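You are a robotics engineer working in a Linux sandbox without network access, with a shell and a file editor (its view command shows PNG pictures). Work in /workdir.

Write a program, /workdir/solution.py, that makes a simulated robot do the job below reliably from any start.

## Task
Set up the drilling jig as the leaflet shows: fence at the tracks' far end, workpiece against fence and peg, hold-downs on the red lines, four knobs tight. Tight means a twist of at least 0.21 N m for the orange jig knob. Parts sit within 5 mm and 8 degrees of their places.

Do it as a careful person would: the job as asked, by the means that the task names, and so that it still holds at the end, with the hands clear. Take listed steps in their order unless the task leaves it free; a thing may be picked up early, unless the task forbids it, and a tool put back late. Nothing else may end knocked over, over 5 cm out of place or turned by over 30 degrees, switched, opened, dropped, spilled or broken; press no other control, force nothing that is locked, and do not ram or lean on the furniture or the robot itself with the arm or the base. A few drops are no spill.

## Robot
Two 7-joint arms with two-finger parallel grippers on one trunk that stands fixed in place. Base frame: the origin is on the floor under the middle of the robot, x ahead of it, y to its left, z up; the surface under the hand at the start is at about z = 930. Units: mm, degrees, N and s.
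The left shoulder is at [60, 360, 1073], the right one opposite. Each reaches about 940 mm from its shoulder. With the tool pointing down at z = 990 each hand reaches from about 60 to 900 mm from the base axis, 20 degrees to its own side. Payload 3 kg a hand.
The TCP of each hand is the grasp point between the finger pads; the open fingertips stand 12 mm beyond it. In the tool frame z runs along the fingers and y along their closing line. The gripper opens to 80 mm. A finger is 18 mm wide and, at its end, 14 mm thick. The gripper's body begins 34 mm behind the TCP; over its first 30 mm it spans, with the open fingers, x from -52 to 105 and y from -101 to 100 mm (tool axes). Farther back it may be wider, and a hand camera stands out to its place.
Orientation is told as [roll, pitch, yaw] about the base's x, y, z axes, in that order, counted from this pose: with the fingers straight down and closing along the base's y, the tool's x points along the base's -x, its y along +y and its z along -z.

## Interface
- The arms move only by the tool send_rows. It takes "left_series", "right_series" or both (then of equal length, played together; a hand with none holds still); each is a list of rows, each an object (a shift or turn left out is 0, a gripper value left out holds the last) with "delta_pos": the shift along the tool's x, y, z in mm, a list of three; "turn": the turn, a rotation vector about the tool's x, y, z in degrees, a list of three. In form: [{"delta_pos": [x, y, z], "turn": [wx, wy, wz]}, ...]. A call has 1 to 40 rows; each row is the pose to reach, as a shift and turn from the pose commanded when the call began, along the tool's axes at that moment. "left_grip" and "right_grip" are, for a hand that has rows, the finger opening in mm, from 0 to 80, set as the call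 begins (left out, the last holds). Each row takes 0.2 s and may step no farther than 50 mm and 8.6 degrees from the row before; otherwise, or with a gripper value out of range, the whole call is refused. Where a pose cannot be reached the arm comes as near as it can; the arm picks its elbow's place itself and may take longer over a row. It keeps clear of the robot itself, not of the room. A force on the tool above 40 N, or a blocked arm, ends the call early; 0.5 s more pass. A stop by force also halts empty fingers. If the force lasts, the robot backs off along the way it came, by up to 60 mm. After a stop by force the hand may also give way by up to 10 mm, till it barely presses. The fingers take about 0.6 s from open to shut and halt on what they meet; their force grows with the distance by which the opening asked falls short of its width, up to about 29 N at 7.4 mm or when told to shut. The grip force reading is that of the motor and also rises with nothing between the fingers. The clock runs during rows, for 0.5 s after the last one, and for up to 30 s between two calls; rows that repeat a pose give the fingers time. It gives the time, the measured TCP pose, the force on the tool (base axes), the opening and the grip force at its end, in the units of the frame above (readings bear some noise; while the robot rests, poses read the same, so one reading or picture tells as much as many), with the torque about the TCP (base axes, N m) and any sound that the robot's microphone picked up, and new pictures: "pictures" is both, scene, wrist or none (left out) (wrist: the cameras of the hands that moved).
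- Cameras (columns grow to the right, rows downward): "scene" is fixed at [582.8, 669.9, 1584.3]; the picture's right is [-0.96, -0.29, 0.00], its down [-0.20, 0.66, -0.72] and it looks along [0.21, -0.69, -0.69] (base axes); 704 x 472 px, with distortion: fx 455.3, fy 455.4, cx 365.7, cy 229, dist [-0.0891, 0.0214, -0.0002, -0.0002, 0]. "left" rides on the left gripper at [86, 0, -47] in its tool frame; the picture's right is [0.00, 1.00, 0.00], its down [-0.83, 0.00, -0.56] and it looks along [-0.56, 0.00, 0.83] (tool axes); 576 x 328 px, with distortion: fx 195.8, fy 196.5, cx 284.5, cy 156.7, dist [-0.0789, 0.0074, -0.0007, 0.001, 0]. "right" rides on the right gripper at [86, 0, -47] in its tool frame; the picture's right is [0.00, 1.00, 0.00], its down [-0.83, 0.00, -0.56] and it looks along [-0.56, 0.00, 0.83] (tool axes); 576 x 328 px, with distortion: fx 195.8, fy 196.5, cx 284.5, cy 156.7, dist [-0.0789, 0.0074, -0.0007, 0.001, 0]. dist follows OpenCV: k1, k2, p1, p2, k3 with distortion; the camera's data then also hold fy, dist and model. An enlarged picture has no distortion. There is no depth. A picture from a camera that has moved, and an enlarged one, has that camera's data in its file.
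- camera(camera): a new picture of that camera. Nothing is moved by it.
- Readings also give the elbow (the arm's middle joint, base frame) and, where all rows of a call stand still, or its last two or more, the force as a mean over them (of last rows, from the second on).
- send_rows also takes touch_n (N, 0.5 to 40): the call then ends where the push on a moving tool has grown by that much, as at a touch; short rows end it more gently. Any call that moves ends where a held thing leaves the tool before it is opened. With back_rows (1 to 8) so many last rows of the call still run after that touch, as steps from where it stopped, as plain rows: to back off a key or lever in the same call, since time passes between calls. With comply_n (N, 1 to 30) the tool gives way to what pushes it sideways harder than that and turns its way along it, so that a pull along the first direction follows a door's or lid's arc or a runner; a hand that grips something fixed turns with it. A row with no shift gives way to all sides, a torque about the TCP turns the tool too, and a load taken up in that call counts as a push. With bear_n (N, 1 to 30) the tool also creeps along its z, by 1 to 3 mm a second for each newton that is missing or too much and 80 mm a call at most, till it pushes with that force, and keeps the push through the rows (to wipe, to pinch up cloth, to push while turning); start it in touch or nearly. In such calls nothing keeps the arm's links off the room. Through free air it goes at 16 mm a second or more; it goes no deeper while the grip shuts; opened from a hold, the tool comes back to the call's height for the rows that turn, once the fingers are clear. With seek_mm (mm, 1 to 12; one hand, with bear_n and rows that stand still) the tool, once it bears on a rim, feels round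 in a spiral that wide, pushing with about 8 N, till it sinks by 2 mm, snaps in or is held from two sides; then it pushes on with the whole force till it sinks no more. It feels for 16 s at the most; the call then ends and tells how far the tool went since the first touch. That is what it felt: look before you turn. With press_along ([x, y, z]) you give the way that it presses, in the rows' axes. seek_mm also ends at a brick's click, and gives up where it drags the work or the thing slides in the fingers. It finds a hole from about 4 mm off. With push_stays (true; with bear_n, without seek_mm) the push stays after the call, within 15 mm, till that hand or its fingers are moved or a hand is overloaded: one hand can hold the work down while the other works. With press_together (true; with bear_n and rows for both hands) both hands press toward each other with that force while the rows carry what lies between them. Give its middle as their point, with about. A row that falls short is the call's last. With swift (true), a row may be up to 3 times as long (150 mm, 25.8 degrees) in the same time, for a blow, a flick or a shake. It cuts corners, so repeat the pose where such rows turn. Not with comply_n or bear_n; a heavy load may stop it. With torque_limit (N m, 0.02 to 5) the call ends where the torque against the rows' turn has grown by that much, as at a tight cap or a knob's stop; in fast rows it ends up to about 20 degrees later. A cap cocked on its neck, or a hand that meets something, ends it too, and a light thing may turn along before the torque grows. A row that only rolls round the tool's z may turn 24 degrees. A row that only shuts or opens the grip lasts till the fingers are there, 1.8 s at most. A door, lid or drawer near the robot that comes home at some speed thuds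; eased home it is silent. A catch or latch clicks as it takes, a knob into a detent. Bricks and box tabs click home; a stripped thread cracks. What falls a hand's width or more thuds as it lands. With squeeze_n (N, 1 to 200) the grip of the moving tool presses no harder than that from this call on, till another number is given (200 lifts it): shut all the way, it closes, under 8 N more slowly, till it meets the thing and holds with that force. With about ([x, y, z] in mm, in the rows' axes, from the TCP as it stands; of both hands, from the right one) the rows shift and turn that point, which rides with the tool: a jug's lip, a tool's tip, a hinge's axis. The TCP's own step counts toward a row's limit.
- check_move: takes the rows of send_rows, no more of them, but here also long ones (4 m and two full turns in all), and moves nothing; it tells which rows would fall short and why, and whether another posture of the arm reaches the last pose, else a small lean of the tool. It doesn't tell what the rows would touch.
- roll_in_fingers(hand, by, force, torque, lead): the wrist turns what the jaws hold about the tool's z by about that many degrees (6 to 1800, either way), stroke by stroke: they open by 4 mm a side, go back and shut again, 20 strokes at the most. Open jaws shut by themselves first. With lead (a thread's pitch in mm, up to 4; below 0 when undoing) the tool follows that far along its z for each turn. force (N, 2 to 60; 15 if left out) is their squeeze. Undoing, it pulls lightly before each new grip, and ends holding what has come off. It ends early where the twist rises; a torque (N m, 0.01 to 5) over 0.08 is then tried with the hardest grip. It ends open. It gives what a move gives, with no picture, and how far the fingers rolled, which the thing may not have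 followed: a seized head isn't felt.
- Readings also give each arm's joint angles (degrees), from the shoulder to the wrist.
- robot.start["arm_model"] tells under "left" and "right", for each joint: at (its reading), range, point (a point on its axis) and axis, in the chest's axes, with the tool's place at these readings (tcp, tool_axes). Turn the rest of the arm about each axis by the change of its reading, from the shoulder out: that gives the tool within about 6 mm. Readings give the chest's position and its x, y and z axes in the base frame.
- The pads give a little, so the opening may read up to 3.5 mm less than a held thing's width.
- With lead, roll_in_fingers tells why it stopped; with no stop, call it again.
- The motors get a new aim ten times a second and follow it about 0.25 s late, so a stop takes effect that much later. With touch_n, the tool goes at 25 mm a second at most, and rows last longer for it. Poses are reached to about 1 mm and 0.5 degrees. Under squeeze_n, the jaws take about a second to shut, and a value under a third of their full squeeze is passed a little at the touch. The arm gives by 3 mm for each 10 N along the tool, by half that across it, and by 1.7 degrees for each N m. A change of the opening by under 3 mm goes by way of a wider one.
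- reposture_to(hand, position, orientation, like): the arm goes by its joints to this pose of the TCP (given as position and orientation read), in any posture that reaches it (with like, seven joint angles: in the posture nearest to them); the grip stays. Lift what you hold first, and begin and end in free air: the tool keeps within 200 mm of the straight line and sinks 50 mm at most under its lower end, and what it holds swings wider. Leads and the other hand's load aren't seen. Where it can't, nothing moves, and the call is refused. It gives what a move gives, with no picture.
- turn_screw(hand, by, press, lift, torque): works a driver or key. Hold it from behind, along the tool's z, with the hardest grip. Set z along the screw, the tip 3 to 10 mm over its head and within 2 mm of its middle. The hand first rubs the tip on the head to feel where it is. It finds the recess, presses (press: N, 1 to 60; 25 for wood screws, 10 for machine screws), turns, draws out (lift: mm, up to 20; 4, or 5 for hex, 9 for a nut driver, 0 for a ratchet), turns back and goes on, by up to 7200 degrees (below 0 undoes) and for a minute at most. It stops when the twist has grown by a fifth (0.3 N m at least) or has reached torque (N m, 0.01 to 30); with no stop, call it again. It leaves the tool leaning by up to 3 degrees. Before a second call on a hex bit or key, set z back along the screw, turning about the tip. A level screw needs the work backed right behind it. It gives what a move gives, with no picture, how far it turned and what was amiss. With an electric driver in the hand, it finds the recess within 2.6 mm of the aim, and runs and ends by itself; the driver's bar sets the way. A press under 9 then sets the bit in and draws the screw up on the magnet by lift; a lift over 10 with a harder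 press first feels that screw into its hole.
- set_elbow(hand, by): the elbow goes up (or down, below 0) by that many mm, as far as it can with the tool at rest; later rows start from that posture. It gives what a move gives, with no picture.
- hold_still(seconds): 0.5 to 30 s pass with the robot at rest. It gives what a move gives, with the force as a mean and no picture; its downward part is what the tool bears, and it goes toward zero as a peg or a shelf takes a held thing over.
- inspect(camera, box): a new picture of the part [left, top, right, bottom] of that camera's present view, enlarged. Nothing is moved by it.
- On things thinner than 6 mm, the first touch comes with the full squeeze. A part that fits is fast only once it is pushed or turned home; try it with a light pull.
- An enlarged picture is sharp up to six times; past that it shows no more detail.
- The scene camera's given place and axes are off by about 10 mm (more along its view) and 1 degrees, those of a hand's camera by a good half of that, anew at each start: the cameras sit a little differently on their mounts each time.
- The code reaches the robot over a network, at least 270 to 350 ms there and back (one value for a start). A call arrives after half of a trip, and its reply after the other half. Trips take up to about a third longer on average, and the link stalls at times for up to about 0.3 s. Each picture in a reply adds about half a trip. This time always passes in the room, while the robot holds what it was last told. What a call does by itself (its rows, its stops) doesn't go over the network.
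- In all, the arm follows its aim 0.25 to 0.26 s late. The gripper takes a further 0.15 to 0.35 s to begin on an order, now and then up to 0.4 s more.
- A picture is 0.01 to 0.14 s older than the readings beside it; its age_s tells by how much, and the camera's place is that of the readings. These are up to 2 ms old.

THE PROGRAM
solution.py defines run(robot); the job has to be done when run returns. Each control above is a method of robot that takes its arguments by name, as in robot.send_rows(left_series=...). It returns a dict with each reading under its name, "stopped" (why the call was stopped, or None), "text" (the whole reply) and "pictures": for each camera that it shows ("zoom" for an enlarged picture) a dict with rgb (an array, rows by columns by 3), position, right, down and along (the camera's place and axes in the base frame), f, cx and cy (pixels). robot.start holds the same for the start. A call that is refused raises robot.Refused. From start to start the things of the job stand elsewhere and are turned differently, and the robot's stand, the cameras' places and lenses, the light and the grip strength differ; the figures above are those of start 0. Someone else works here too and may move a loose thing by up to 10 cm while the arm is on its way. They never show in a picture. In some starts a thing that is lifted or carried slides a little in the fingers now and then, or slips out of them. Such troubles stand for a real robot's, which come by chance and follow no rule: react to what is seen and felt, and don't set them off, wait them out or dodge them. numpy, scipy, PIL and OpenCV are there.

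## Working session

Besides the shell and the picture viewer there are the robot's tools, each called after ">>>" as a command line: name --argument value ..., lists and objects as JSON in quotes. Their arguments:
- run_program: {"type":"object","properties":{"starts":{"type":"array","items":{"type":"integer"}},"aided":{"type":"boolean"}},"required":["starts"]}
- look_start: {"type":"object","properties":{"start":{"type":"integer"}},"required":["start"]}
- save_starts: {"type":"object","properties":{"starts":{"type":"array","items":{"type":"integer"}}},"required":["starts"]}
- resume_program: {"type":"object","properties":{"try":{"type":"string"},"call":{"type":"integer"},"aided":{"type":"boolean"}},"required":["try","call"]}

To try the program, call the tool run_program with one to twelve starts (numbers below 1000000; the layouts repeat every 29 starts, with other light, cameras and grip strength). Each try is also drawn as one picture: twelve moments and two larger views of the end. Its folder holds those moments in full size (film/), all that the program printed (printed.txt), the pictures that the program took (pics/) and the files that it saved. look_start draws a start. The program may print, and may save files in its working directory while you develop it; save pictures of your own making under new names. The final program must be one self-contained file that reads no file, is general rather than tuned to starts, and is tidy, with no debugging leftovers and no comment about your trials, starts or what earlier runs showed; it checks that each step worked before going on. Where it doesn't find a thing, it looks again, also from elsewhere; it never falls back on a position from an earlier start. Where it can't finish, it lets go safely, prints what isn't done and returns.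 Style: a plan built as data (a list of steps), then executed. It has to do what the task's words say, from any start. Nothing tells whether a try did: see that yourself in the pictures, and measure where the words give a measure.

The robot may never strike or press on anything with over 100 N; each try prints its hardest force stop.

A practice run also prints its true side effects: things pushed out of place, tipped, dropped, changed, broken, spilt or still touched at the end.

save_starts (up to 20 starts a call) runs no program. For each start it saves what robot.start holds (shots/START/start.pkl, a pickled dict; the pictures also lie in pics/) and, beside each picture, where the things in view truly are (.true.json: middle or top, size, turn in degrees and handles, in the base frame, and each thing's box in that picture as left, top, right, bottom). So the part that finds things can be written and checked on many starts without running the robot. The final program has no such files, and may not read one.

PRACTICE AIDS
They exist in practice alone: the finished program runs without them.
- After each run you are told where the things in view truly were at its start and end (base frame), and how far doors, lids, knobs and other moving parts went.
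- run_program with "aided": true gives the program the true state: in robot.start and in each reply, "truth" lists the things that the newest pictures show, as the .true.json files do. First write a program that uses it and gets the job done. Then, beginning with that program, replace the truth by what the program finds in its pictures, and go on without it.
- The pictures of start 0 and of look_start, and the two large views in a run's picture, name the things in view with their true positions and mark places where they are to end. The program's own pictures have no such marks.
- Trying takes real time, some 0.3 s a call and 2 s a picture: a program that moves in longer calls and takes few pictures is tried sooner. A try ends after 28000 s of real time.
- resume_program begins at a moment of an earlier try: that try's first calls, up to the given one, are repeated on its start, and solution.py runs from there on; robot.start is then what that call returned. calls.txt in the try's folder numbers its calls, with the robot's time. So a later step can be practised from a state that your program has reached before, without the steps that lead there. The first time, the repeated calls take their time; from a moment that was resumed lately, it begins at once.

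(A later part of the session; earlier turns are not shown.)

```bash
cd /workdir && cat src/h_skills.py src/j_run.py
```

```text
# ---------------------------------------------------------------- taking, setting down and pushing

# Where to try next if a part stands on a rim: along the pads, and along their closing line.
NUDGES = [(0, 0), (1.2, 0), (-1.2, 0), (0, 0), (0, 1.2), (0, -1.2), (2.4, 0), (-2.4, 0),
          (1.6, 1.6), (-1.6, -1.6), (1.6, -1.6), (-1.6, 1.6)]


def opening(ground, tool, width):
    """How far the fingers open round a part: less where there is little room."""
    gaps = width + np.linspace(PLAY, LEAST_PLAY, 4)
    return gaps[np.r_[np.isfinite(ground.crowding(np.array([tool] * 3), gaps[:3] + 2)), True].argmax()]


def close_on(hand, tool, width):
    """Lower the open fingers round something and shut them."""
    gap = hand.gap
    if not hand.slide(tool, 4, touch_n=5):
        hand.settle(tool, 1)
    elif distance(hand.at, tool)[0] > 3.2:
        raise Trouble('the fingers met something on the way down')
    hand.set_fingers(0)
    if abs(hand.gap + 1 - width) > 3.2:
        hand.set_fingers(gap)
        raise Trouble('the fingers did not find the part')


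def pick(cell, thing, move):
    hand, tool = cell.last_grip = move.hand, move.start @ move.grip
    cell.go(hand, shift(HOVER * Z) @ tool, opening(cell.ground(thing), tool, move.width))
    cell.confirm(thing, hand)
    close_on(hand, squared_up(thing) @ move.grip, move.width)
    x, _, z, _, pitch, _ = difference(hand.at, squared_up(thing) @ move.grip)
    hand.source = hand.at
    hand.load, hand.held = thing, shift(x, 0, z) @ turn(pitch * Y) @ inverse(move.grip)


def comes_up(hand, touch=9):
    """Lift the load a little; False if something holds it."""
    return not hand.slide(shift(6 * Z) @ hand.aim, 1.5, touch_n=touch)


def release(cell, hand):
    gap = opening(cell.ground(), hand.at, hand.gap + 1)
    hand.load.pose, hand.load.views = hand.at @ hand.held, []
    hand.load = None
    hand.set_fingers(gap)


def line_up(cell, hand, goal, nudge=(0, 0)):
    """Bring the load to a pose in free air, allowing for how it now sits in the fingers."""
    above = shift(8 * Z) @ goal @ inverse(hand.held)
    if (distance(hand.aim, above) > (20, 12)).any():
        cell.go(hand, hand.within_reach(above))
    cell.check_load(hand)
    tool = goal @ inverse(hand.held)
    tool = shift(nudge[0] * np.cross(tool[:3, 1], Z) + nudge[1] * tool[:3, 1]) @ tool
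    if not np.isfinite(cell.ground().crowding(tool[None], np.array([hand.gap]))[0] + hand.strain(shift(-5 * Z) @ tool)):
        raise Trouble(f'the {hand.load.kind} has slid too far in the fingers')
    if hand.slide(tool, 4, touch_n=8):
        raise Trouble(f'something is in the way of the {hand.load.kind}')
    hand.settle(tool)


def lower(hand, depth, touch):
    """Feel the load down by up to depth mm and a little more; gives how much of the depth is left."""
    start = hand.at[2, 3]
    hand.slide(shift(-(depth + 3) * Z) @ hand.aim, 1 if depth < 30 else 1.25, touch_n=touch)
    return hand.at[2, 3] - start + depth


def set_down(cell, hand, goal):
    line_up(cell, hand, shift(9 * Z) @ goal)
    lower(hand, 9, 2.5)
    release(cell, hand)


def put_back(cell, hand):
    """Set the load down where it was taken from; if it is held fast, let go of it."""
    if comes_up(hand):
        tool = squared_up(hand.load) @ inverse(hand.held)
        if not np.isfinite(hand.costs(cell.ground(), tool[None], hand.gap + LEAST_PLAY)[0]):
            tool = hand.source
        cell.go(hand, hand.within_reach(shift(15 * Z) @ tool))
        lower(hand, 13, 2.5)
    release(cell, hand)


def take(cell, thing, seats, regrips, guess):
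    """Look closely at a thing from where a guessed move would take it, then plan again and grip it; gives the move."""
    cell.last_grip = guess.hand, guess.start @ guess.grip
    if not cell.relocate(thing, *cell.last_grip):
        raise Trouble(f'the {thing.kind} is no longer where it lay')
    move = first_possible(cell, moves(cell, thing, seats, regrips))
    pick(cell, thing, move)
    return move


def set_aside(cell, thing, clear_of):
    """Put a loose thing down beside the table, away from a point; False if there is no way to."""
    grips = handling(thing.kind)
    poses = grips.lay_bys(cell.board[1], cell.ground(thing), thing.middle, clear_of)

    def seats(ground):
        return poses, grips.efforts(cell.hands.values(), ground, poses) + lean_of(np.array(poses))[:, None, None] / 20

    for guess in moves(cell, thing, seats, 0)[:1] if poses else []:
        move = take(cell, thing, seats, 0, guess)
        if not comes_up(move.hand):
            raise Trouble(f'the {thing.kind} does not come up')
        set_down(cell, move.hand, move.goal)
        return True
    return False


def slip_over(cell, hand, goal, rise, touch):
    """Lower the load into or over its place, feeling round if it stands on a rim."""
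    gripped = hand.held
    for tried, nudge in enumerate(NUDGES):
        hand.held = gripped
        line_up(cell, hand, shift(rise * Z) @ goal, nudge)
        left = lower(hand, rise, touch)
        if left < min(2.5 + 2.5 * tried, 12):
            return
        hand.slide(shift((rise - left + 2) * Z) @ hand.aim, 4)
    raise Trouble(f'the {hand.load.kind} does not go down into its place')


def pusher(cell, thing, point, way, travel, twists=range(0, 360, 90)):
    """The hand and the pose in which its shut fingertips meet a thing over a point at its foot; None without room."""
    ground, aside, points = cell.ground(thing), np.cross(Z, way), apply(thing.pose, thing.shape.edges[:, 0])
    top = points[abs((points - point) @ aside) < 10, 2].max(initial=point[2] + 6) - 2
    tools, rises = [], []
    for twist, forward, sideways, rise in grid(twists, (0, 10, 20, 30, 40), span(30, 15), (2.6, 7, 12)):
        tool = turn(sideways * way - forward * aside) @ turn((heading(way) + twist) * Z) @ DOWN
        tool[2, 3] = point[2] + rise - apply(tool, FINGERS)[:, 2].min()
        tips = apply(tool, FINGERS)
        tips = tips[tips[:, 2] < top]
        if len(tips):
            lead = tips[tips @ way > (tips @ way).max() - 1.5]
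            tools.append(shift((point - lead.mean(0) + way / 2) * (1, 1, 0)) @ tool)
            rises.append(lead[:, 2].min() - point[2])
    tools, options = np.array(tools), []
    path = np.array([shift(along * way) @ tools for along in np.linspace(-9, travel + 2, 6)])
    for hand in cell.hands.values():
        costs = hand.costs(ground, path, 0).max(0) + hand.costs(cell.ground(), path[0], 0) / 4 + np.array(rises) / 3
        options.append((costs.min() + 2 * hand.parked, hand, tools[costs.argmin()]))
    cost, hand, tool = min(options, key=lambda option: option[0])
    return (hand, tool) if np.isfinite(cost) else None


def push(cell, thing, point, way, travel, to_stop=False, twists=range(0, 360, 90), force=8):
    """Push a thing by travel mm, or a little farther to a stop; True if it was felt to stop."""
    hand, tool = pusher(cell, thing, point, way, travel, twists) or (None, None)
    if hand is None:
        raise Trouble(f'there is no room to push the {thing.kind}')
    start = shift(-9 * way) @ tool
    cell.go(hand, hand.within_reach(shift(12 * Z) @ start), 0)
    if hand.slide(start, 3, touch_n=4):
        raise Trouble('the fingers met something on the way down')
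    hand.settle(start, 1.2)
    stopped = (hand.slide(shift((travel - 4) * way) @ tool, 4, touch_n=force)
               or hand.slide(shift((travel + 3 * to_stop) * way) @ tool, .5, touch_n=3 if to_stop else force - 2))
    thing.pose, thing.views = shift(max((place_of(hand.at) - place_of(tool)) @ way, 0) * way) @ thing.pose, []
    hand.slide(shift(4 * (Z - way)) @ hand.aim, 3)
    return stopped


def rear_points(points, way):
    """Places at the rear of a thing's points from which to push it that way, each with its distance from the middle."""
    middle, aside = points.mean(0), np.cross(Z, way)
    across = (points - middle) @ aside
    for off in np.r_[0, np.outer((.5, 1), (across.min(), across.max())).ravel()]:
        strip = points[abs(across - off) < 10]
        if len(strip):
            point = middle + off * aside + ((strip - middle) @ way).min() * way
            yield abs(off), np.r_[point[:2], strip[:, 2].min()]


def free_pushes(cell, ground, points, on_edge):
    """Ways and distances by which a thing can slide, and whether it is to be tipped over that way."""
    along = heading(np.linalg.svd((points - points.mean(0))[:, :2], full_matrices=False)[2][0])
    angles = np.r_[along + np.arange(0, 360, 90), heading(cell.table[:, 0]) + np.arange(0, 360, 45)]
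    pushes = [(along + side, 35, True) for side in (90, -90) if on_edge]
    for angle, travel, tips in pushes + list(itertools.product(angles, (30, 45, 70, 100, 140, 180), [False])):
        way = turn(angle * Z)[:3, 0]
        if (ground.above(points + np.linspace(4, travel, 24)[:, None, None] * way, -1).min() > -2
                and on_bench(apply(inverse(cell.table), points + travel * way).mean(0))):
            yield way, travel, tips


def make_room(cell, thing, anyhow=False):
    """Push a thing that the fingers can't get round to where they best can, or tip it over; False if there is no way.

    With anyhow, a push that only brings it into the open, or nearer, will do.
    """
    ground, points = cell.ground(thing), apply(thing.pose, thing.shape.edges[:, 0])
    on_edge = thing.kind in BLOCKS and abs(thing.pose[2, 2]) < .5
    options, now = [], np.inf if anyhow else taking_cost(cell, thing, ground)
    for way, travel, tips in free_pushes(cell, ground, points, on_edge):
        if anyhow:
            cost = max(-ground.above(points + travel * way, 25).min(), 0) / 4 + travel * way[0] / 20
        else:
            cost = 0 if tips else max(taking_cost(cell, thing, ground, part * way) for part in (travel - 8, travel))
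        for off, point in rear_points(points, way) if cost < now - 1 else []:
            point[2] = points[:, 2].max() - 12 if tips else point[2]
            repeats = sum(np.linalg.norm(point - used) < 12 for used in cell.used_pushes)
            options.append((cost + travel / 40 + off / 4 + 10 * repeats, point, way, travel))
    for _, point, way, travel in sorted(options, key=lambda option: option[0]):
        if pusher(cell, thing, point, way, travel):
            cell.used_pushes.append(point)
            push(cell, thing, point, way, travel, force=22)
            cell.relocate(thing)
            return True
    return False


# ---------------------------------------------------------------- turning

def wind(hand, axis, degrees, step, lead=0, **options):
    """Turn the hand clockwise round an upright axis, sinking by lead mm a turn; True if a torque ended it."""
    angles = np.linspace(0, degrees, int(np.ceil(abs(degrees) / step)) + 1)
    poses = [shift(-lead * angle / 360 * Z) @ turn(-angle * Z, axis) @ hand.aim for angle in angles]
    return hand.follow(poses, swift=step > 8, **options)


class Strokes:
    """A hand on a knob. It turns the knob any distance by taking new grips within the stroke that the arm allows."""
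    WIDTH = 30.8
    OPEN = WIDTH + PLAY

    def __init__(self, hand, knob, seat, tool, stroke, into):
        self.hand, self.knob, self.seat, self.stroke = hand, knob, seat, stroke
        self.start = heading(tool[:, 1]) + into
        angles = np.r_[0:-into:-15, -into:stroke - into + 1:15]
        if not hand.can_follow([turn(-angle * Z, place_of(knob.pose)) @ tool for angle in angles]):
            raise Trouble(f'the {hand.name} hand cannot turn the knob from there')
        close_on(hand, tool, self.WIDTH)

    @property
    def angle(self):
        """How far into its stroke the hand is."""
        return (self.start - heading(self.hand.aim[:, 1]) + 45) % 360 - 45

    def turn(self, degrees, step=17, **options):
        """Turn the knob clockwise, step degrees a row; True if a torque ended it."""
        hand, knob, way = self.hand, self.knob, np.sign(degrees)
        while way * degrees > 1:
            spent = way * (self.stroke * (way > 0) - self.angle) < 5
            if spent:
                wind(hand, place_of(knob.pose), -way * self.stroke, 24, gap=self.OPEN)
            before, lead = self.angle, PITCH * (way < 0 or knob.pose[2, 3] > self.seat)
            stopped = wind(hand, place_of(knob.pose), np.clip(degrees, -before, self.stroke - before), step, lead,
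                           gap=0 if spent else None, **options)
            turned = self.angle - before
            knob.pose = shift(-lead * turned / 360 * Z) @ knob.pose @ turn(-turned * Z)
            degrees -= turned
            if hand.gap < self.WIDTH - 5:
                raise Trouble('the knob is not between the fingers')
            if stopped:
                return True
        return False

    def draw(self, offset):
        """Slide the knob, with its bolt and what that carries, as far as it goes freely."""
        before = place_of(self.hand.aim)
        self.hand.slide(shift(offset) @ self.hand.aim, .5, touch_n=4)
        self.knob.pose = shift((place_of(self.hand.aim) - before) * (1, 1, 0)) @ self.knob.pose


# ---------------------------------------------------------------- the plan

@dataclass
class Step:
    name: str
    job: type
    kind: str
    place: tuple        # the part's foot in the table's frame
    yaw: float = 0
    over: tuple = ()    # the bolts that it goes over
    against: str = ''


PLAN = [
    Step('parts behind the table', ClearJob, 'table', (0, 0, 0)),
    Step('stop peg', PegJob, 'peg', (*PEG_HOLE, -PEG_DEPTH)),
    Step('left fence bolt', BoltJob, 'bolt', (FAR_END, TRACK_Y, TRACK_FLOOR)),
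    Step('right fence bolt', BoltJob, 'bolt', (FAR_END, -TRACK_Y, TRACK_FLOOR)),
    Step('table within reach', TableJob, 'table', (-50, 0, 0), against='stop peg'),
    Step('parts still behind the table', ClearJob, 'table', (0, 0, 0)),
    Step('fence', FenceJob, 'fence', (FAR_END, 0, 0), over=('left fence bolt', 'right fence bolt')),
    Step('right fence knob', KnobJob, 'knob', (FAR_END, -TRACK_Y, CLAMP_HEIGHT), over=('right fence bolt',)),
    Step('left fence knob', KnobJob, 'knob', (FAR_END, TRACK_Y, CLAMP_HEIGHT), over=('left fence bolt',)),
    Step('table back in its place', TableJob, 'table', (0, 0, 0), against='stop peg'),
    Step('left clamp bolt', BoltJob, 'bolt', (RED_LINE, TRACK_Y, TRACK_FLOOR)),
    Step('right clamp bolt', BoltJob, 'bolt', (RED_LINE, -TRACK_Y, TRACK_FLOOR)),
    Step('workpiece', WorkJob, 'work', (32.5, .3, 0), against='fence'),
    Step('left hold-down', HoldDownJob, 'hold', (RED_LINE, TRACK_Y, 0), -90, over=('left clamp bolt',)),
    Step('right hold-down', HoldDownJob, 'hold', (RED_LINE, -TRACK_Y, 0), 90, over=('right clamp bolt',)),
    Step('right clamp knob', KnobJob, 'knob', (RED_LINE, -TRACK_Y, CLAMP_HEIGHT), over=('right clamp bolt',)),
    Step('left clamp knob', KnobJob, 'knob', (RED_LINE, TRACK_Y, CLAMP_HEIGHT), over=('left clamp bolt',))]
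ATTEMPTS = 10


def empty_hands(cell):
    for hand in cell.hands.values():
        if hand.load and hand.gap > 3:
            try:
                put_back(cell, hand)
            except Trouble as trouble:
                print(f'putting back: {trouble}')
        if hand.load:
            hand.load.pose = shift((place_of(hand.source) + place_of(hand.at)) / 2)
            cell.forget(hand.load)
            hand.load = None


def park(cell):
    for hand in cell.hands.values():
        hand.travel(cell.ground(), hand.rest)


def recover(cell, thorough):
    """Empty the hands and look for what has gone missing; if that didn't help, start the arms and the table afresh."""
    empty_hands(cell)
    if thorough:
        park(cell)
        for hand in cell.hands.values():
            hand.swing(cell.ground(), hand.rest)
        cell.find_table()
    cell.survey([kind for kind in KINDS if cell.wanted(kind)], cell.last_lost)


def persist(cell, name, action):
    """Do something till it works."""
    cell.failed_grips, cell.used_stages, cell.used_pushes = [], [], []
    for attempt in range(ATTEMPTS):
        cell.last_grip = None
        try:
            if attempt and cell.calibrated:
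                recover(cell, attempt % 2 == 0)
            return action()
        except (Trouble, cell.refusal) as trouble:
            print(f'{name}: {trouble}')
            if cell.last_grip:
                cell.failed_grips.append(cell.last_grip)
    raise Trouble(f'{name} failed {ATTEMPTS} times')


def run(robot):
    cell, undone = Cell(robot), list(PLAN)
    try:
        persist(cell, 'calibration', cell.calibrate_cameras)
        persist(cell, 'survey', cell.survey)
        while undone:
            persist(cell, undone[0].name, undone[0].job(cell, undone[0]).do)
            undone.pop(0)
    except Trouble as trouble:
        print(f'giving up: {trouble}')
    for tidy in (empty_hands, park):
        try:
            tidy(cell)
        except (Trouble, robot.Refused) as trouble:
            print(f'at the end: {trouble}')
    print('not done: ' + ', '.join(step.name for step in undone) if undone else 'the jig is set up')
```

```bash
cd /workdir && cat src/i_jobs.py
```

```text
# ---------------------------------------------------------------- the jobs

class Job:
    """How one kind of part goes into the jig: where to, how it is seated, and what finishes it."""
    rise = 0    # how high over its seat the part comes in
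    touch = 4   # the push at which lowering stops

    def __init__(self, cell, step):
        self.cell, self.step = cell, step

    @property
    def thing(self):
        return self.cell.fitted[self.step.name]

    @property
    def target(self):
        return self.cell.table @ shift(self.step.place) @ turn(self.step.yaw * Z)

    @property
    def way(self):
        """The direction of the tracks."""
        return self.cell.table[:3, 0]

    @property
    def error(self):
        """How far the part's foot is from its place, in the table's axes."""
        return place_of(inverse(self.cell.table) @ self.thing.pose) - self.step.place

    def do(self):
        if self.step.name not in self.cell.fitted and self.cell.missing(self.step.kind):
            self.look_in_place()
        if self.step.name not in self.cell.fitted:
            for thing in self.cell.loose(*set(KINDS) - {self.step.kind}):
                if self.cell.on_table(thing):
                    set_aside(self.cell, thing, place_of(self.target))
            self.aim()
            self.bring_in(*self.choose())
        self.finish()

    def look_in_place(self):
        """A part that can't be found may be in its place already."""
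        self.cell.things.append(Thing(self.step.kind, self.target, [], 0))
        self.adopt(self.cell.things[-1])
        with contextlib.suppress(Trouble):
            self.check()

    def aim(self):
        """Measure what the part goes onto."""
        for bolt in (self.cell.fitted[name] for name in self.step.over):
            if not self.cell.measure(bolt):
                self.cell.measure(bolt, 33)
        if not self.step.over:
            self.cell.refit_table(self.cell.view_of(place_of(self.goals()[0]) * (1, 1, 0) + self.cell.table[2, 3] * Z, 200))

    def choose(self):
        """The loose part to bring in and the first move for it: one that is in the way, else the easiest."""
        def rank(thing):
            direct = moves(self.cell, thing, self.seats, 0)
            return not self.cell.on_table(thing, 85), direct[0].cost if direct else np.inf

        for _ in range(5):
            for thing in sorted(self.cell.loose(self.step.kind), key=rank):
                for move in moves(self.cell, thing, self.seats, 3)[:1]:
                    return thing, move
            if not any(self.free(thing) for thing in self.cell.loose(self.step.kind)):
                break
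        raise Trouble(f'there is no {self.step.kind} that can be taken')

    def free(self, thing):
        """Make room round a thing, or else at its goal; False if there is nothing to be done."""
        cell = self.cell
        if not np.isfinite(self.seats(cell.ground(thing))[1]).any():
            return self.clear(place_of(self.goals()[0]), thing)
        if not cell.relocate(thing) or moves(cell, thing, self.seats, 3):
            return True
        return make_room(cell, thing) or self.clear(thing.middle, thing) or make_room(cell, thing, anyhow=True)

    def clear(self, place, spared):
        """Set aside the nearest loose thing that can be taken away from a place; False if there is none."""
        spans = {other: np.linalg.norm(other.middle - place) for other in self.cell.loose(*KINDS) if other is not spared}
        return any(set_aside(self.cell, other, place) for other in sorted(spans, key=spans.get) if spans[other] < 140)

    def bring_in(self, thing, move):
        """Take a part and seat it in the jig, with new grips on the way where needed."""
        cell = self.cell
        for _ in range(6):
            move = take(cell, thing, self.seats, 3, move)
            if not comes_up(move.hand):
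                release(cell, move.hand)
                if (abs(difference(self.cell.table @ shift(self.step.place), thing.pose)[:2]) > (30, 6)).any():
                    raise Trouble(f'the {thing.kind} does not come up')
                return self.adopt(thing)
            if move.final:
                return self.put_in(thing, move)
            set_down(cell, move.hand, move.goal)
            cell.used_stages.append(move.goal)
            move = next(iter(moves(cell, thing, self.seats, 3)), move)
        raise Trouble(f'the {thing.kind} does not come to lie as needed')

    def put_in(self, thing, move):
        """Seat the load and let go. If it slips out right there, it may have fallen into place."""
        hand = move.hand
        try:
            self.seat(hand, move.goal)
        except Trouble:
            if hand.gap > 3 or np.linalg.norm(place_of(hand.at @ hand.held) - place_of(move.goal)) > self.rise + 30:
                raise
        release(self.cell, hand)
        self.adopt(thing)

    def adopt(self, thing):
        """Count a thing as in the jig, where it stands upright and at its place's height."""
        x, y, z = place_of(thing.pose)
        thing.pose = shift(x, y, self.seat_height(z)) @ turn(heading(thing.pose[:, 0]) * Z)
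        self.cell.fitted[self.step.name] = thing

    def seat_height(self, felt):
        return self.target[2, 3]

    def check(self):
        if not self.cell.measure(self.thing):
            self.cell.forget(self.thing)
            raise Trouble('it is not where it was put')

    def over_bolts(self):
        """The target, moved to where its bolts really stand."""
        tips = np.array([place_of(self.cell.fitted[name].pose) for name in self.step.over])
        yaw = (heading(tips[-1] - tips[0]) - heading(self.target[:, 1]) + 90) % 180 - 90 if len(tips) > 1 else 0
        return shift((tips.mean(0) - place_of(self.target)) * (1, 1, 0)) @ self.target @ turn(yaw * Z)

    def goals(self):
        return [self.over_bolts() @ turn(yaw * Z) for yaw in (0, 180)]

    def efforts(self, ground, poses):
        grips = handling(self.step.kind)
        return np.where(grips.final, grips.efforts(self.cell.hands.values(), ground, poses, self.rise), np.inf)

    def seats(self, ground):
        return self.goals(), self.efforts(ground, self.goals())

    def seat(self, hand, goal):
        """Slip the part over its bolts, and take them along the tracks if they stand off their places."""
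        slip_over(self.cell, hand, goal, self.rise, self.touch)
        ahead = (place_of(self.target) - place_of(hand.at @ hand.held)) @ self.way
        if self.step.over and abs(ahead) > 1.5:
            before = place_of(hand.at)
            hand.slide(shift(ahead * self.way) @ hand.aim, .5, touch_n=4)
            for bolt in (self.cell.fitted[name] for name in self.step.over):
                bolt.pose = shift((place_of(hand.at) - before) @ self.way * self.way) @ bolt.pose

    def finish(self):
        self.check()
        askew = (heading(self.thing.pose[:, 0]) - heading(self.target[:, 0]) + 90) % 180 - 90
        if np.linalg.norm(self.error[:2]) > 3.5 or (abs(askew) > 5 and self.step.over):
            self.cell.fitted.pop(self.step.name)
            raise Trouble('it sits off its place')


class PegJob(Job):
    rise, touch = PEG_DEPTH + 3, 6

    def goals(self):
        ends = np.eye(4), turn(180 * X, about=KINDS['peg'].shape.middle)
        return [self.target @ turn(yaw * Z) @ end for yaw in range(0, 360, 30) for end in ends]


class BoltJob(Job):
    """The head is fed into the track's open end, let go, and pushed along."""
    rise = 10
    OUTSIDE, INSIDE = TRACK_ENTRY - BOLT_HEAD - 5, -90

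    def goals(self):
        entry = self.cell.table @ shift(self.OUTSIDE, self.step.place[1], TRACK_FLOOR + 2.5)
        return [entry @ turn(yaw * Z) for yaw in (0, 180)]

    def seats(self, ground):
        goals = self.goals()
        inside = [shift((self.INSIDE - self.OUTSIDE) * self.way - 2.5 * Z) @ goal for goal in goals]
        blocked = ground.above(apply(goals[0], KINDS['bolt'].shape.corners), 2).min() < 1
        return goals, np.maximum(self.efforts(ground, goals), self.efforts(ground, inside)) + (np.inf if blocked else 0)

    def seat(self, hand, goal):
        for nudge in (0, 0, 1.2, -1.2, 2.4, -2.4):
            line_up(self.cell, hand, shift(nudge * np.cross(Z, self.way)) @ goal)
            outside = hand.aim
            hand.slide(shift((self.INSIDE - self.OUTSIDE) * self.way) @ outside, 1.5, touch_n=6)
            if (place_of(hand.at) - place_of(outside)) @ self.way > 2 * BOLT_HEAD + 3:
                lower(hand, 2.5, 2)
                return
            hand.slide(outside, 3)
        raise Trouble('the bolt does not enter the track')

    def is_in_track(self, reach):
        """Whether the bolt is seen near its pose, and there stands within the track."""
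        if not self.cell.measure(self.thing, reach):
            return False
        return self.error[0] + self.step.place[0] > TRACK_ENTRY + BOLT_HEAD / 2 and abs(self.error[1]) < 4

    def check(self):
        """Measure the bolt; if it isn't where it should be, look along the whole track."""
        if self.is_in_track(12):
            return
        for x in range(-90, int(self.step.place[0]) + 30, 60):
            self.thing.pose = self.cell.table @ shift(x, *self.step.place[1:])
            if self.is_in_track(33):
                return
        self.cell.forget(self.thing)
        raise Trouble('it is not in the track')

    def finish(self):
        for allowed in (1.5, 1.5, 2.2, 2.6, 3):
            self.check()
            ahead = -self.error[0]
            if abs(ahead) < allowed:
                return
            way = np.sign(ahead) * self.way
            point = place_of(self.thing.pose) - 3.9 * way - TRACK_FLOOR * Z
            push(self.cell, self.thing, point, way, abs(ahead), self.step.place[0] == FAR_END, (0, 180))
        if ahead > 60:
            self.cell.forget(self.thing)
        raise Trouble('the bolt does not slide to its place')


class FenceJob(Job):
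    rise, touch = BOLT_LENGTH + TRACK_FLOOR + 4, 2.5


class WorkJob(Job):
    """Set down with room for the fingers, then pushed against the fence and the peg."""
    rise = 4
    HALF = np.array([28, 65])

    def goals(self):
        return [self.target @ shift(-34, -3, 0) @ turn(yaw * Z) for yaw in (0, 180)]

    def finish(self):
        way, aside = self.target[:3, :2].T
        felt = set()    # the stops that it was felt to meet, where a wider gap in the picture is let pass
        for _ in range(7):
            self.check()
            corners = apply(inverse(self.target) @ self.thing.pose, self.thing.shape.corners)
            fence = apply(inverse(self.target), place_of(self.cell.fitted[self.step.against].pose)[None])[0, 0] - 25
            (x, y, _), low = corners.mean(0), corners.min(0)
            to_peg = -self.HALF[1] - low[1]
            if to_peg < -2.5 + ('peg' not in felt):
                felt.clear()
                self.push([(x, y + self.HALF[1])], -aside, 3 - to_peg, False)
            elif fence - 2 * self.HALF[0] - low[0] > (3 if 'fence' in felt else 1):
                felt |= {'fence'} if self.push([(x - self.HALF[0], y)], way, fence - self.HALF[0] - x) else set()
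            elif to_peg > (2 if 'peg' in felt else .6):
                felt = {'peg'} if self.push([(x + ahead, low[1]) for ahead in (6, 9, 3, 12, 0)], aside, to_peg) else set()
            else:
                return
        raise Trouble('the workpiece does not lie against fence and peg')

    def push(self, points, way, travel, to_stop=True):
        """Push at the first of the points where the fingers have room."""
        points = apply(self.target, np.array([(*point, 0) for point in points]))
        point = next((point for point in points if pusher(self.cell, self.thing, point, way, travel)), points[0])
        return push(self.cell, self.thing, point, way, travel, to_stop)


class HoldDownJob(Job):
    rise = BOLT_LENGTH + TRACK_FLOOR - 20 + 4

    def goals(self):
        return [self.over_bolts()]


class KnobJob(Job):
    """Started on its bolt by the hand that brings it, then turned down stroke by stroke."""
    rise = 10
    THREAD = BOLT_LENGTH + TRACK_FLOOR - CLAMP_HEIGHT   # how far the bolt stands out
    TIGHT = .45                                         # N m while turning; about half of that stays
    STROKES = {240: 0, 180: 1, 120: 3, 60: 9}           # degrees, and what the slower turning costs
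    is_down = False

    def goals(self):
        return [self.over_bolts() @ turn(-yaw * Z) for yaw in range(0, 360, 15)]

    def turning(self, efforts, stroke):
        """The efforts of turning clockwise by stroke degrees from each goal."""
        return np.max([np.roll(efforts, -k, 0) for k in range(stroke // 15 + 1)], 0)

    def seats(self, ground):
        return self.goals(), self.turning(self.efforts(ground, self.goals()), 90)

    def seat_height(self, felt):
        return self.target[2, 3] + np.clip(felt - self.target[2, 3], 0, self.THREAD)

    def seat(self, hand, goal):
        """Set the knob on the bolt's tip, turn it, and pull to feel that the thread has taken."""
        self.is_down = False
        for nudge in NUDGES:
            line_up(self.cell, hand, shift(self.rise * Z) @ goal, nudge)
            lower(hand, 4, 2.5)
            wind(hand, place_of(hand.at @ hand.held), 90, 8, PITCH)
            low = hand.aim
            if not comes_up(hand, 3.5):
                hand.slide(low, 2)
                return
        raise Trouble('the knob does not take on the thread')

    def best_stroke(self):
        """The hand, its pose on the knob, the stroke's length, and how far into the stroke that pose lies."""
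        cell, grips, hands = self.cell, handling('knob'), list(self.cell.hands.values())
        seated = shift((self.target[2, 3] - self.thing.pose[2, 3]) * Z) @ self.thing.pose
        efforts = grips.efforts(hands, cell.ground(self.thing), [seated @ turn(-yaw * Z) for yaw in range(0, 360, 15)], 12, PLAY)
        efforts += np.where(grips.final, grips.costs, np.inf)
        options = list(itertools.product(self.STROKES, range(0, 60, 15)))
        costs = np.array([self.turning(efforts, stroke)[-into // 15] + self.STROKES[stroke] for stroke, into in options])
        costs += [cell.wariness(hand, self.thing.pose @ grips.tools) for hand in hands]
        if not np.isfinite(costs.min()):
            raise Trouble('there is no room to turn the knob')
        option, hand, grip = np.unravel_index(costs.argmin(), costs.shape)
        return hands[hand], self.thing.pose @ grips.tools[grip], *options[option]

    def finish(self):
        """Turn the knob down; if it has wandered along the track meanwhile, ease it and bring it back; then tighten it."""
        for allowed in (2, 2, 2.5, 3, 4):
            self.check()
            ahead = -self.error[0]
            hand, tool, stroke, into = self.best_stroke()
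            self.cell.last_grip = hand, tool
            self.cell.go(hand, hand.within_reach(shift(HOVER * Z) @ tool), Strokes.OPEN)
            strokes = Strokes(hand, self.thing, self.target[2, 3], tool, stroke, into)
            try:
                if self.is_down and abs(ahead) < allowed:
                    return self.tighten(strokes)
                if self.is_down:
                    strokes.turn(-300)
                if abs(ahead) > 1:
                    strokes.draw(ahead * self.way)
                self.turn_down(strokes)
            finally:
                hand.set_fingers(Strokes.OPEN)
        raise Trouble('the knob does not stay in its place')

    def turn_down(self, strokes):
        """Turn till the knob resists, which it must do at its seat and not before."""
        self.is_down = False
        if not strokes.turn(2700, torque_limit=.15):
            self.cell.forget(self.thing)
            raise Trouble('the knob is not on its thread')
        if self.error[2] > 3:
            raise Trouble('the knob is stiff before it is down')
        self.thing.pose = shift(-self.error[2] * Z) @ self.thing.pose
        self.is_down = True

    def tighten(self, strokes):
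        """Turn on in small steps till the twist is high enough, or so high that the knob's lobes spread the fingers."""
        hand, twists, gaps = strokes.hand, [], []
        for _ in range(20):
            strokes.turn(6, 3)
            twists.append(hand.moment[2])
            gaps.append(hand.gap)
            if len(twists) > 2 and np.mean(twists[-3:]) > self.TIGHT * (.6 if hand.gap > min(gaps) + .7 else 1):
                return
        self.is_down = False
        raise Trouble('the knob does not get tight')


class ClearJob(Job):
    """What lies behind the table is fetched before the fence and its knobs would shut it in."""

    def do(self):
        cell = self.cell
        row = [step.job(cell, step) for step in PLAN if step.place[0] == FAR_END]
        built = [(KINDS[job.step.kind].shape, job.target) for job in row]
        for thing in cell.loose('bolt', 'knob', 'hold'):
            if not np.isfinite(taking_cost(cell, thing, Ground(cell.base, [(TABLE, cell.table), *built]))):
                set_aside(cell, thing, place_of(self.target))


class TableJob(Job):
    """Where the fence's place is out of reach, the table is drawn nearer by its peg, and put back later."""
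    GIVE = 7    # how far the arm and the peg give before the table slides

    def is_needed(self):
        if any(self.step.place):
            fence = FenceJob(self.cell, next(step for step in PLAN if step.kind == 'fence'))
            self.cell.table_drawn |= not np.isfinite(fence.seats(self.cell.ground())[1]).any()
        return self.cell.table_drawn

    def do(self):
        cell, peg = self.cell, self.cell.fitted[self.step.against]
        wanted = apply(cell.board[1], np.array([(*PEG_HOLE, 0)]) + self.step.place)[0]
        for _ in range(4 * self.is_needed()):
            cell.measure(peg)
            peg.pose = shift(place_of(peg.pose)) @ turn(heading(self.way) * Z)
            offset = (wanted - place_of(peg.pose)) * (1, 1, 0)
            if np.linalg.norm(offset) < self.GIVE:
                return
            goal = shift(offset) @ peg.pose
            strains = np.array([[hand.strain(goal @ handling('peg').tools) for hand in cell.hands.values()]])
            move = first_possible(cell, moves(cell, peg, lambda ground: ([goal], strains), 0))
            hand = move.hand
            pick(cell, peg, move)
            hand.load = None
            try:
                hand.slide(shift(offset + self.GIVE * unit(offset)) @ hand.aim, 3, touch_n=34)
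            finally:
                hand.set_fingers(move.width + PLAY)
                cell.move_table(shift((place_of(hand.at) - place_of(hand.source)) * (1, 1, 0)) @ cell.table)
            cell.find_table()
```

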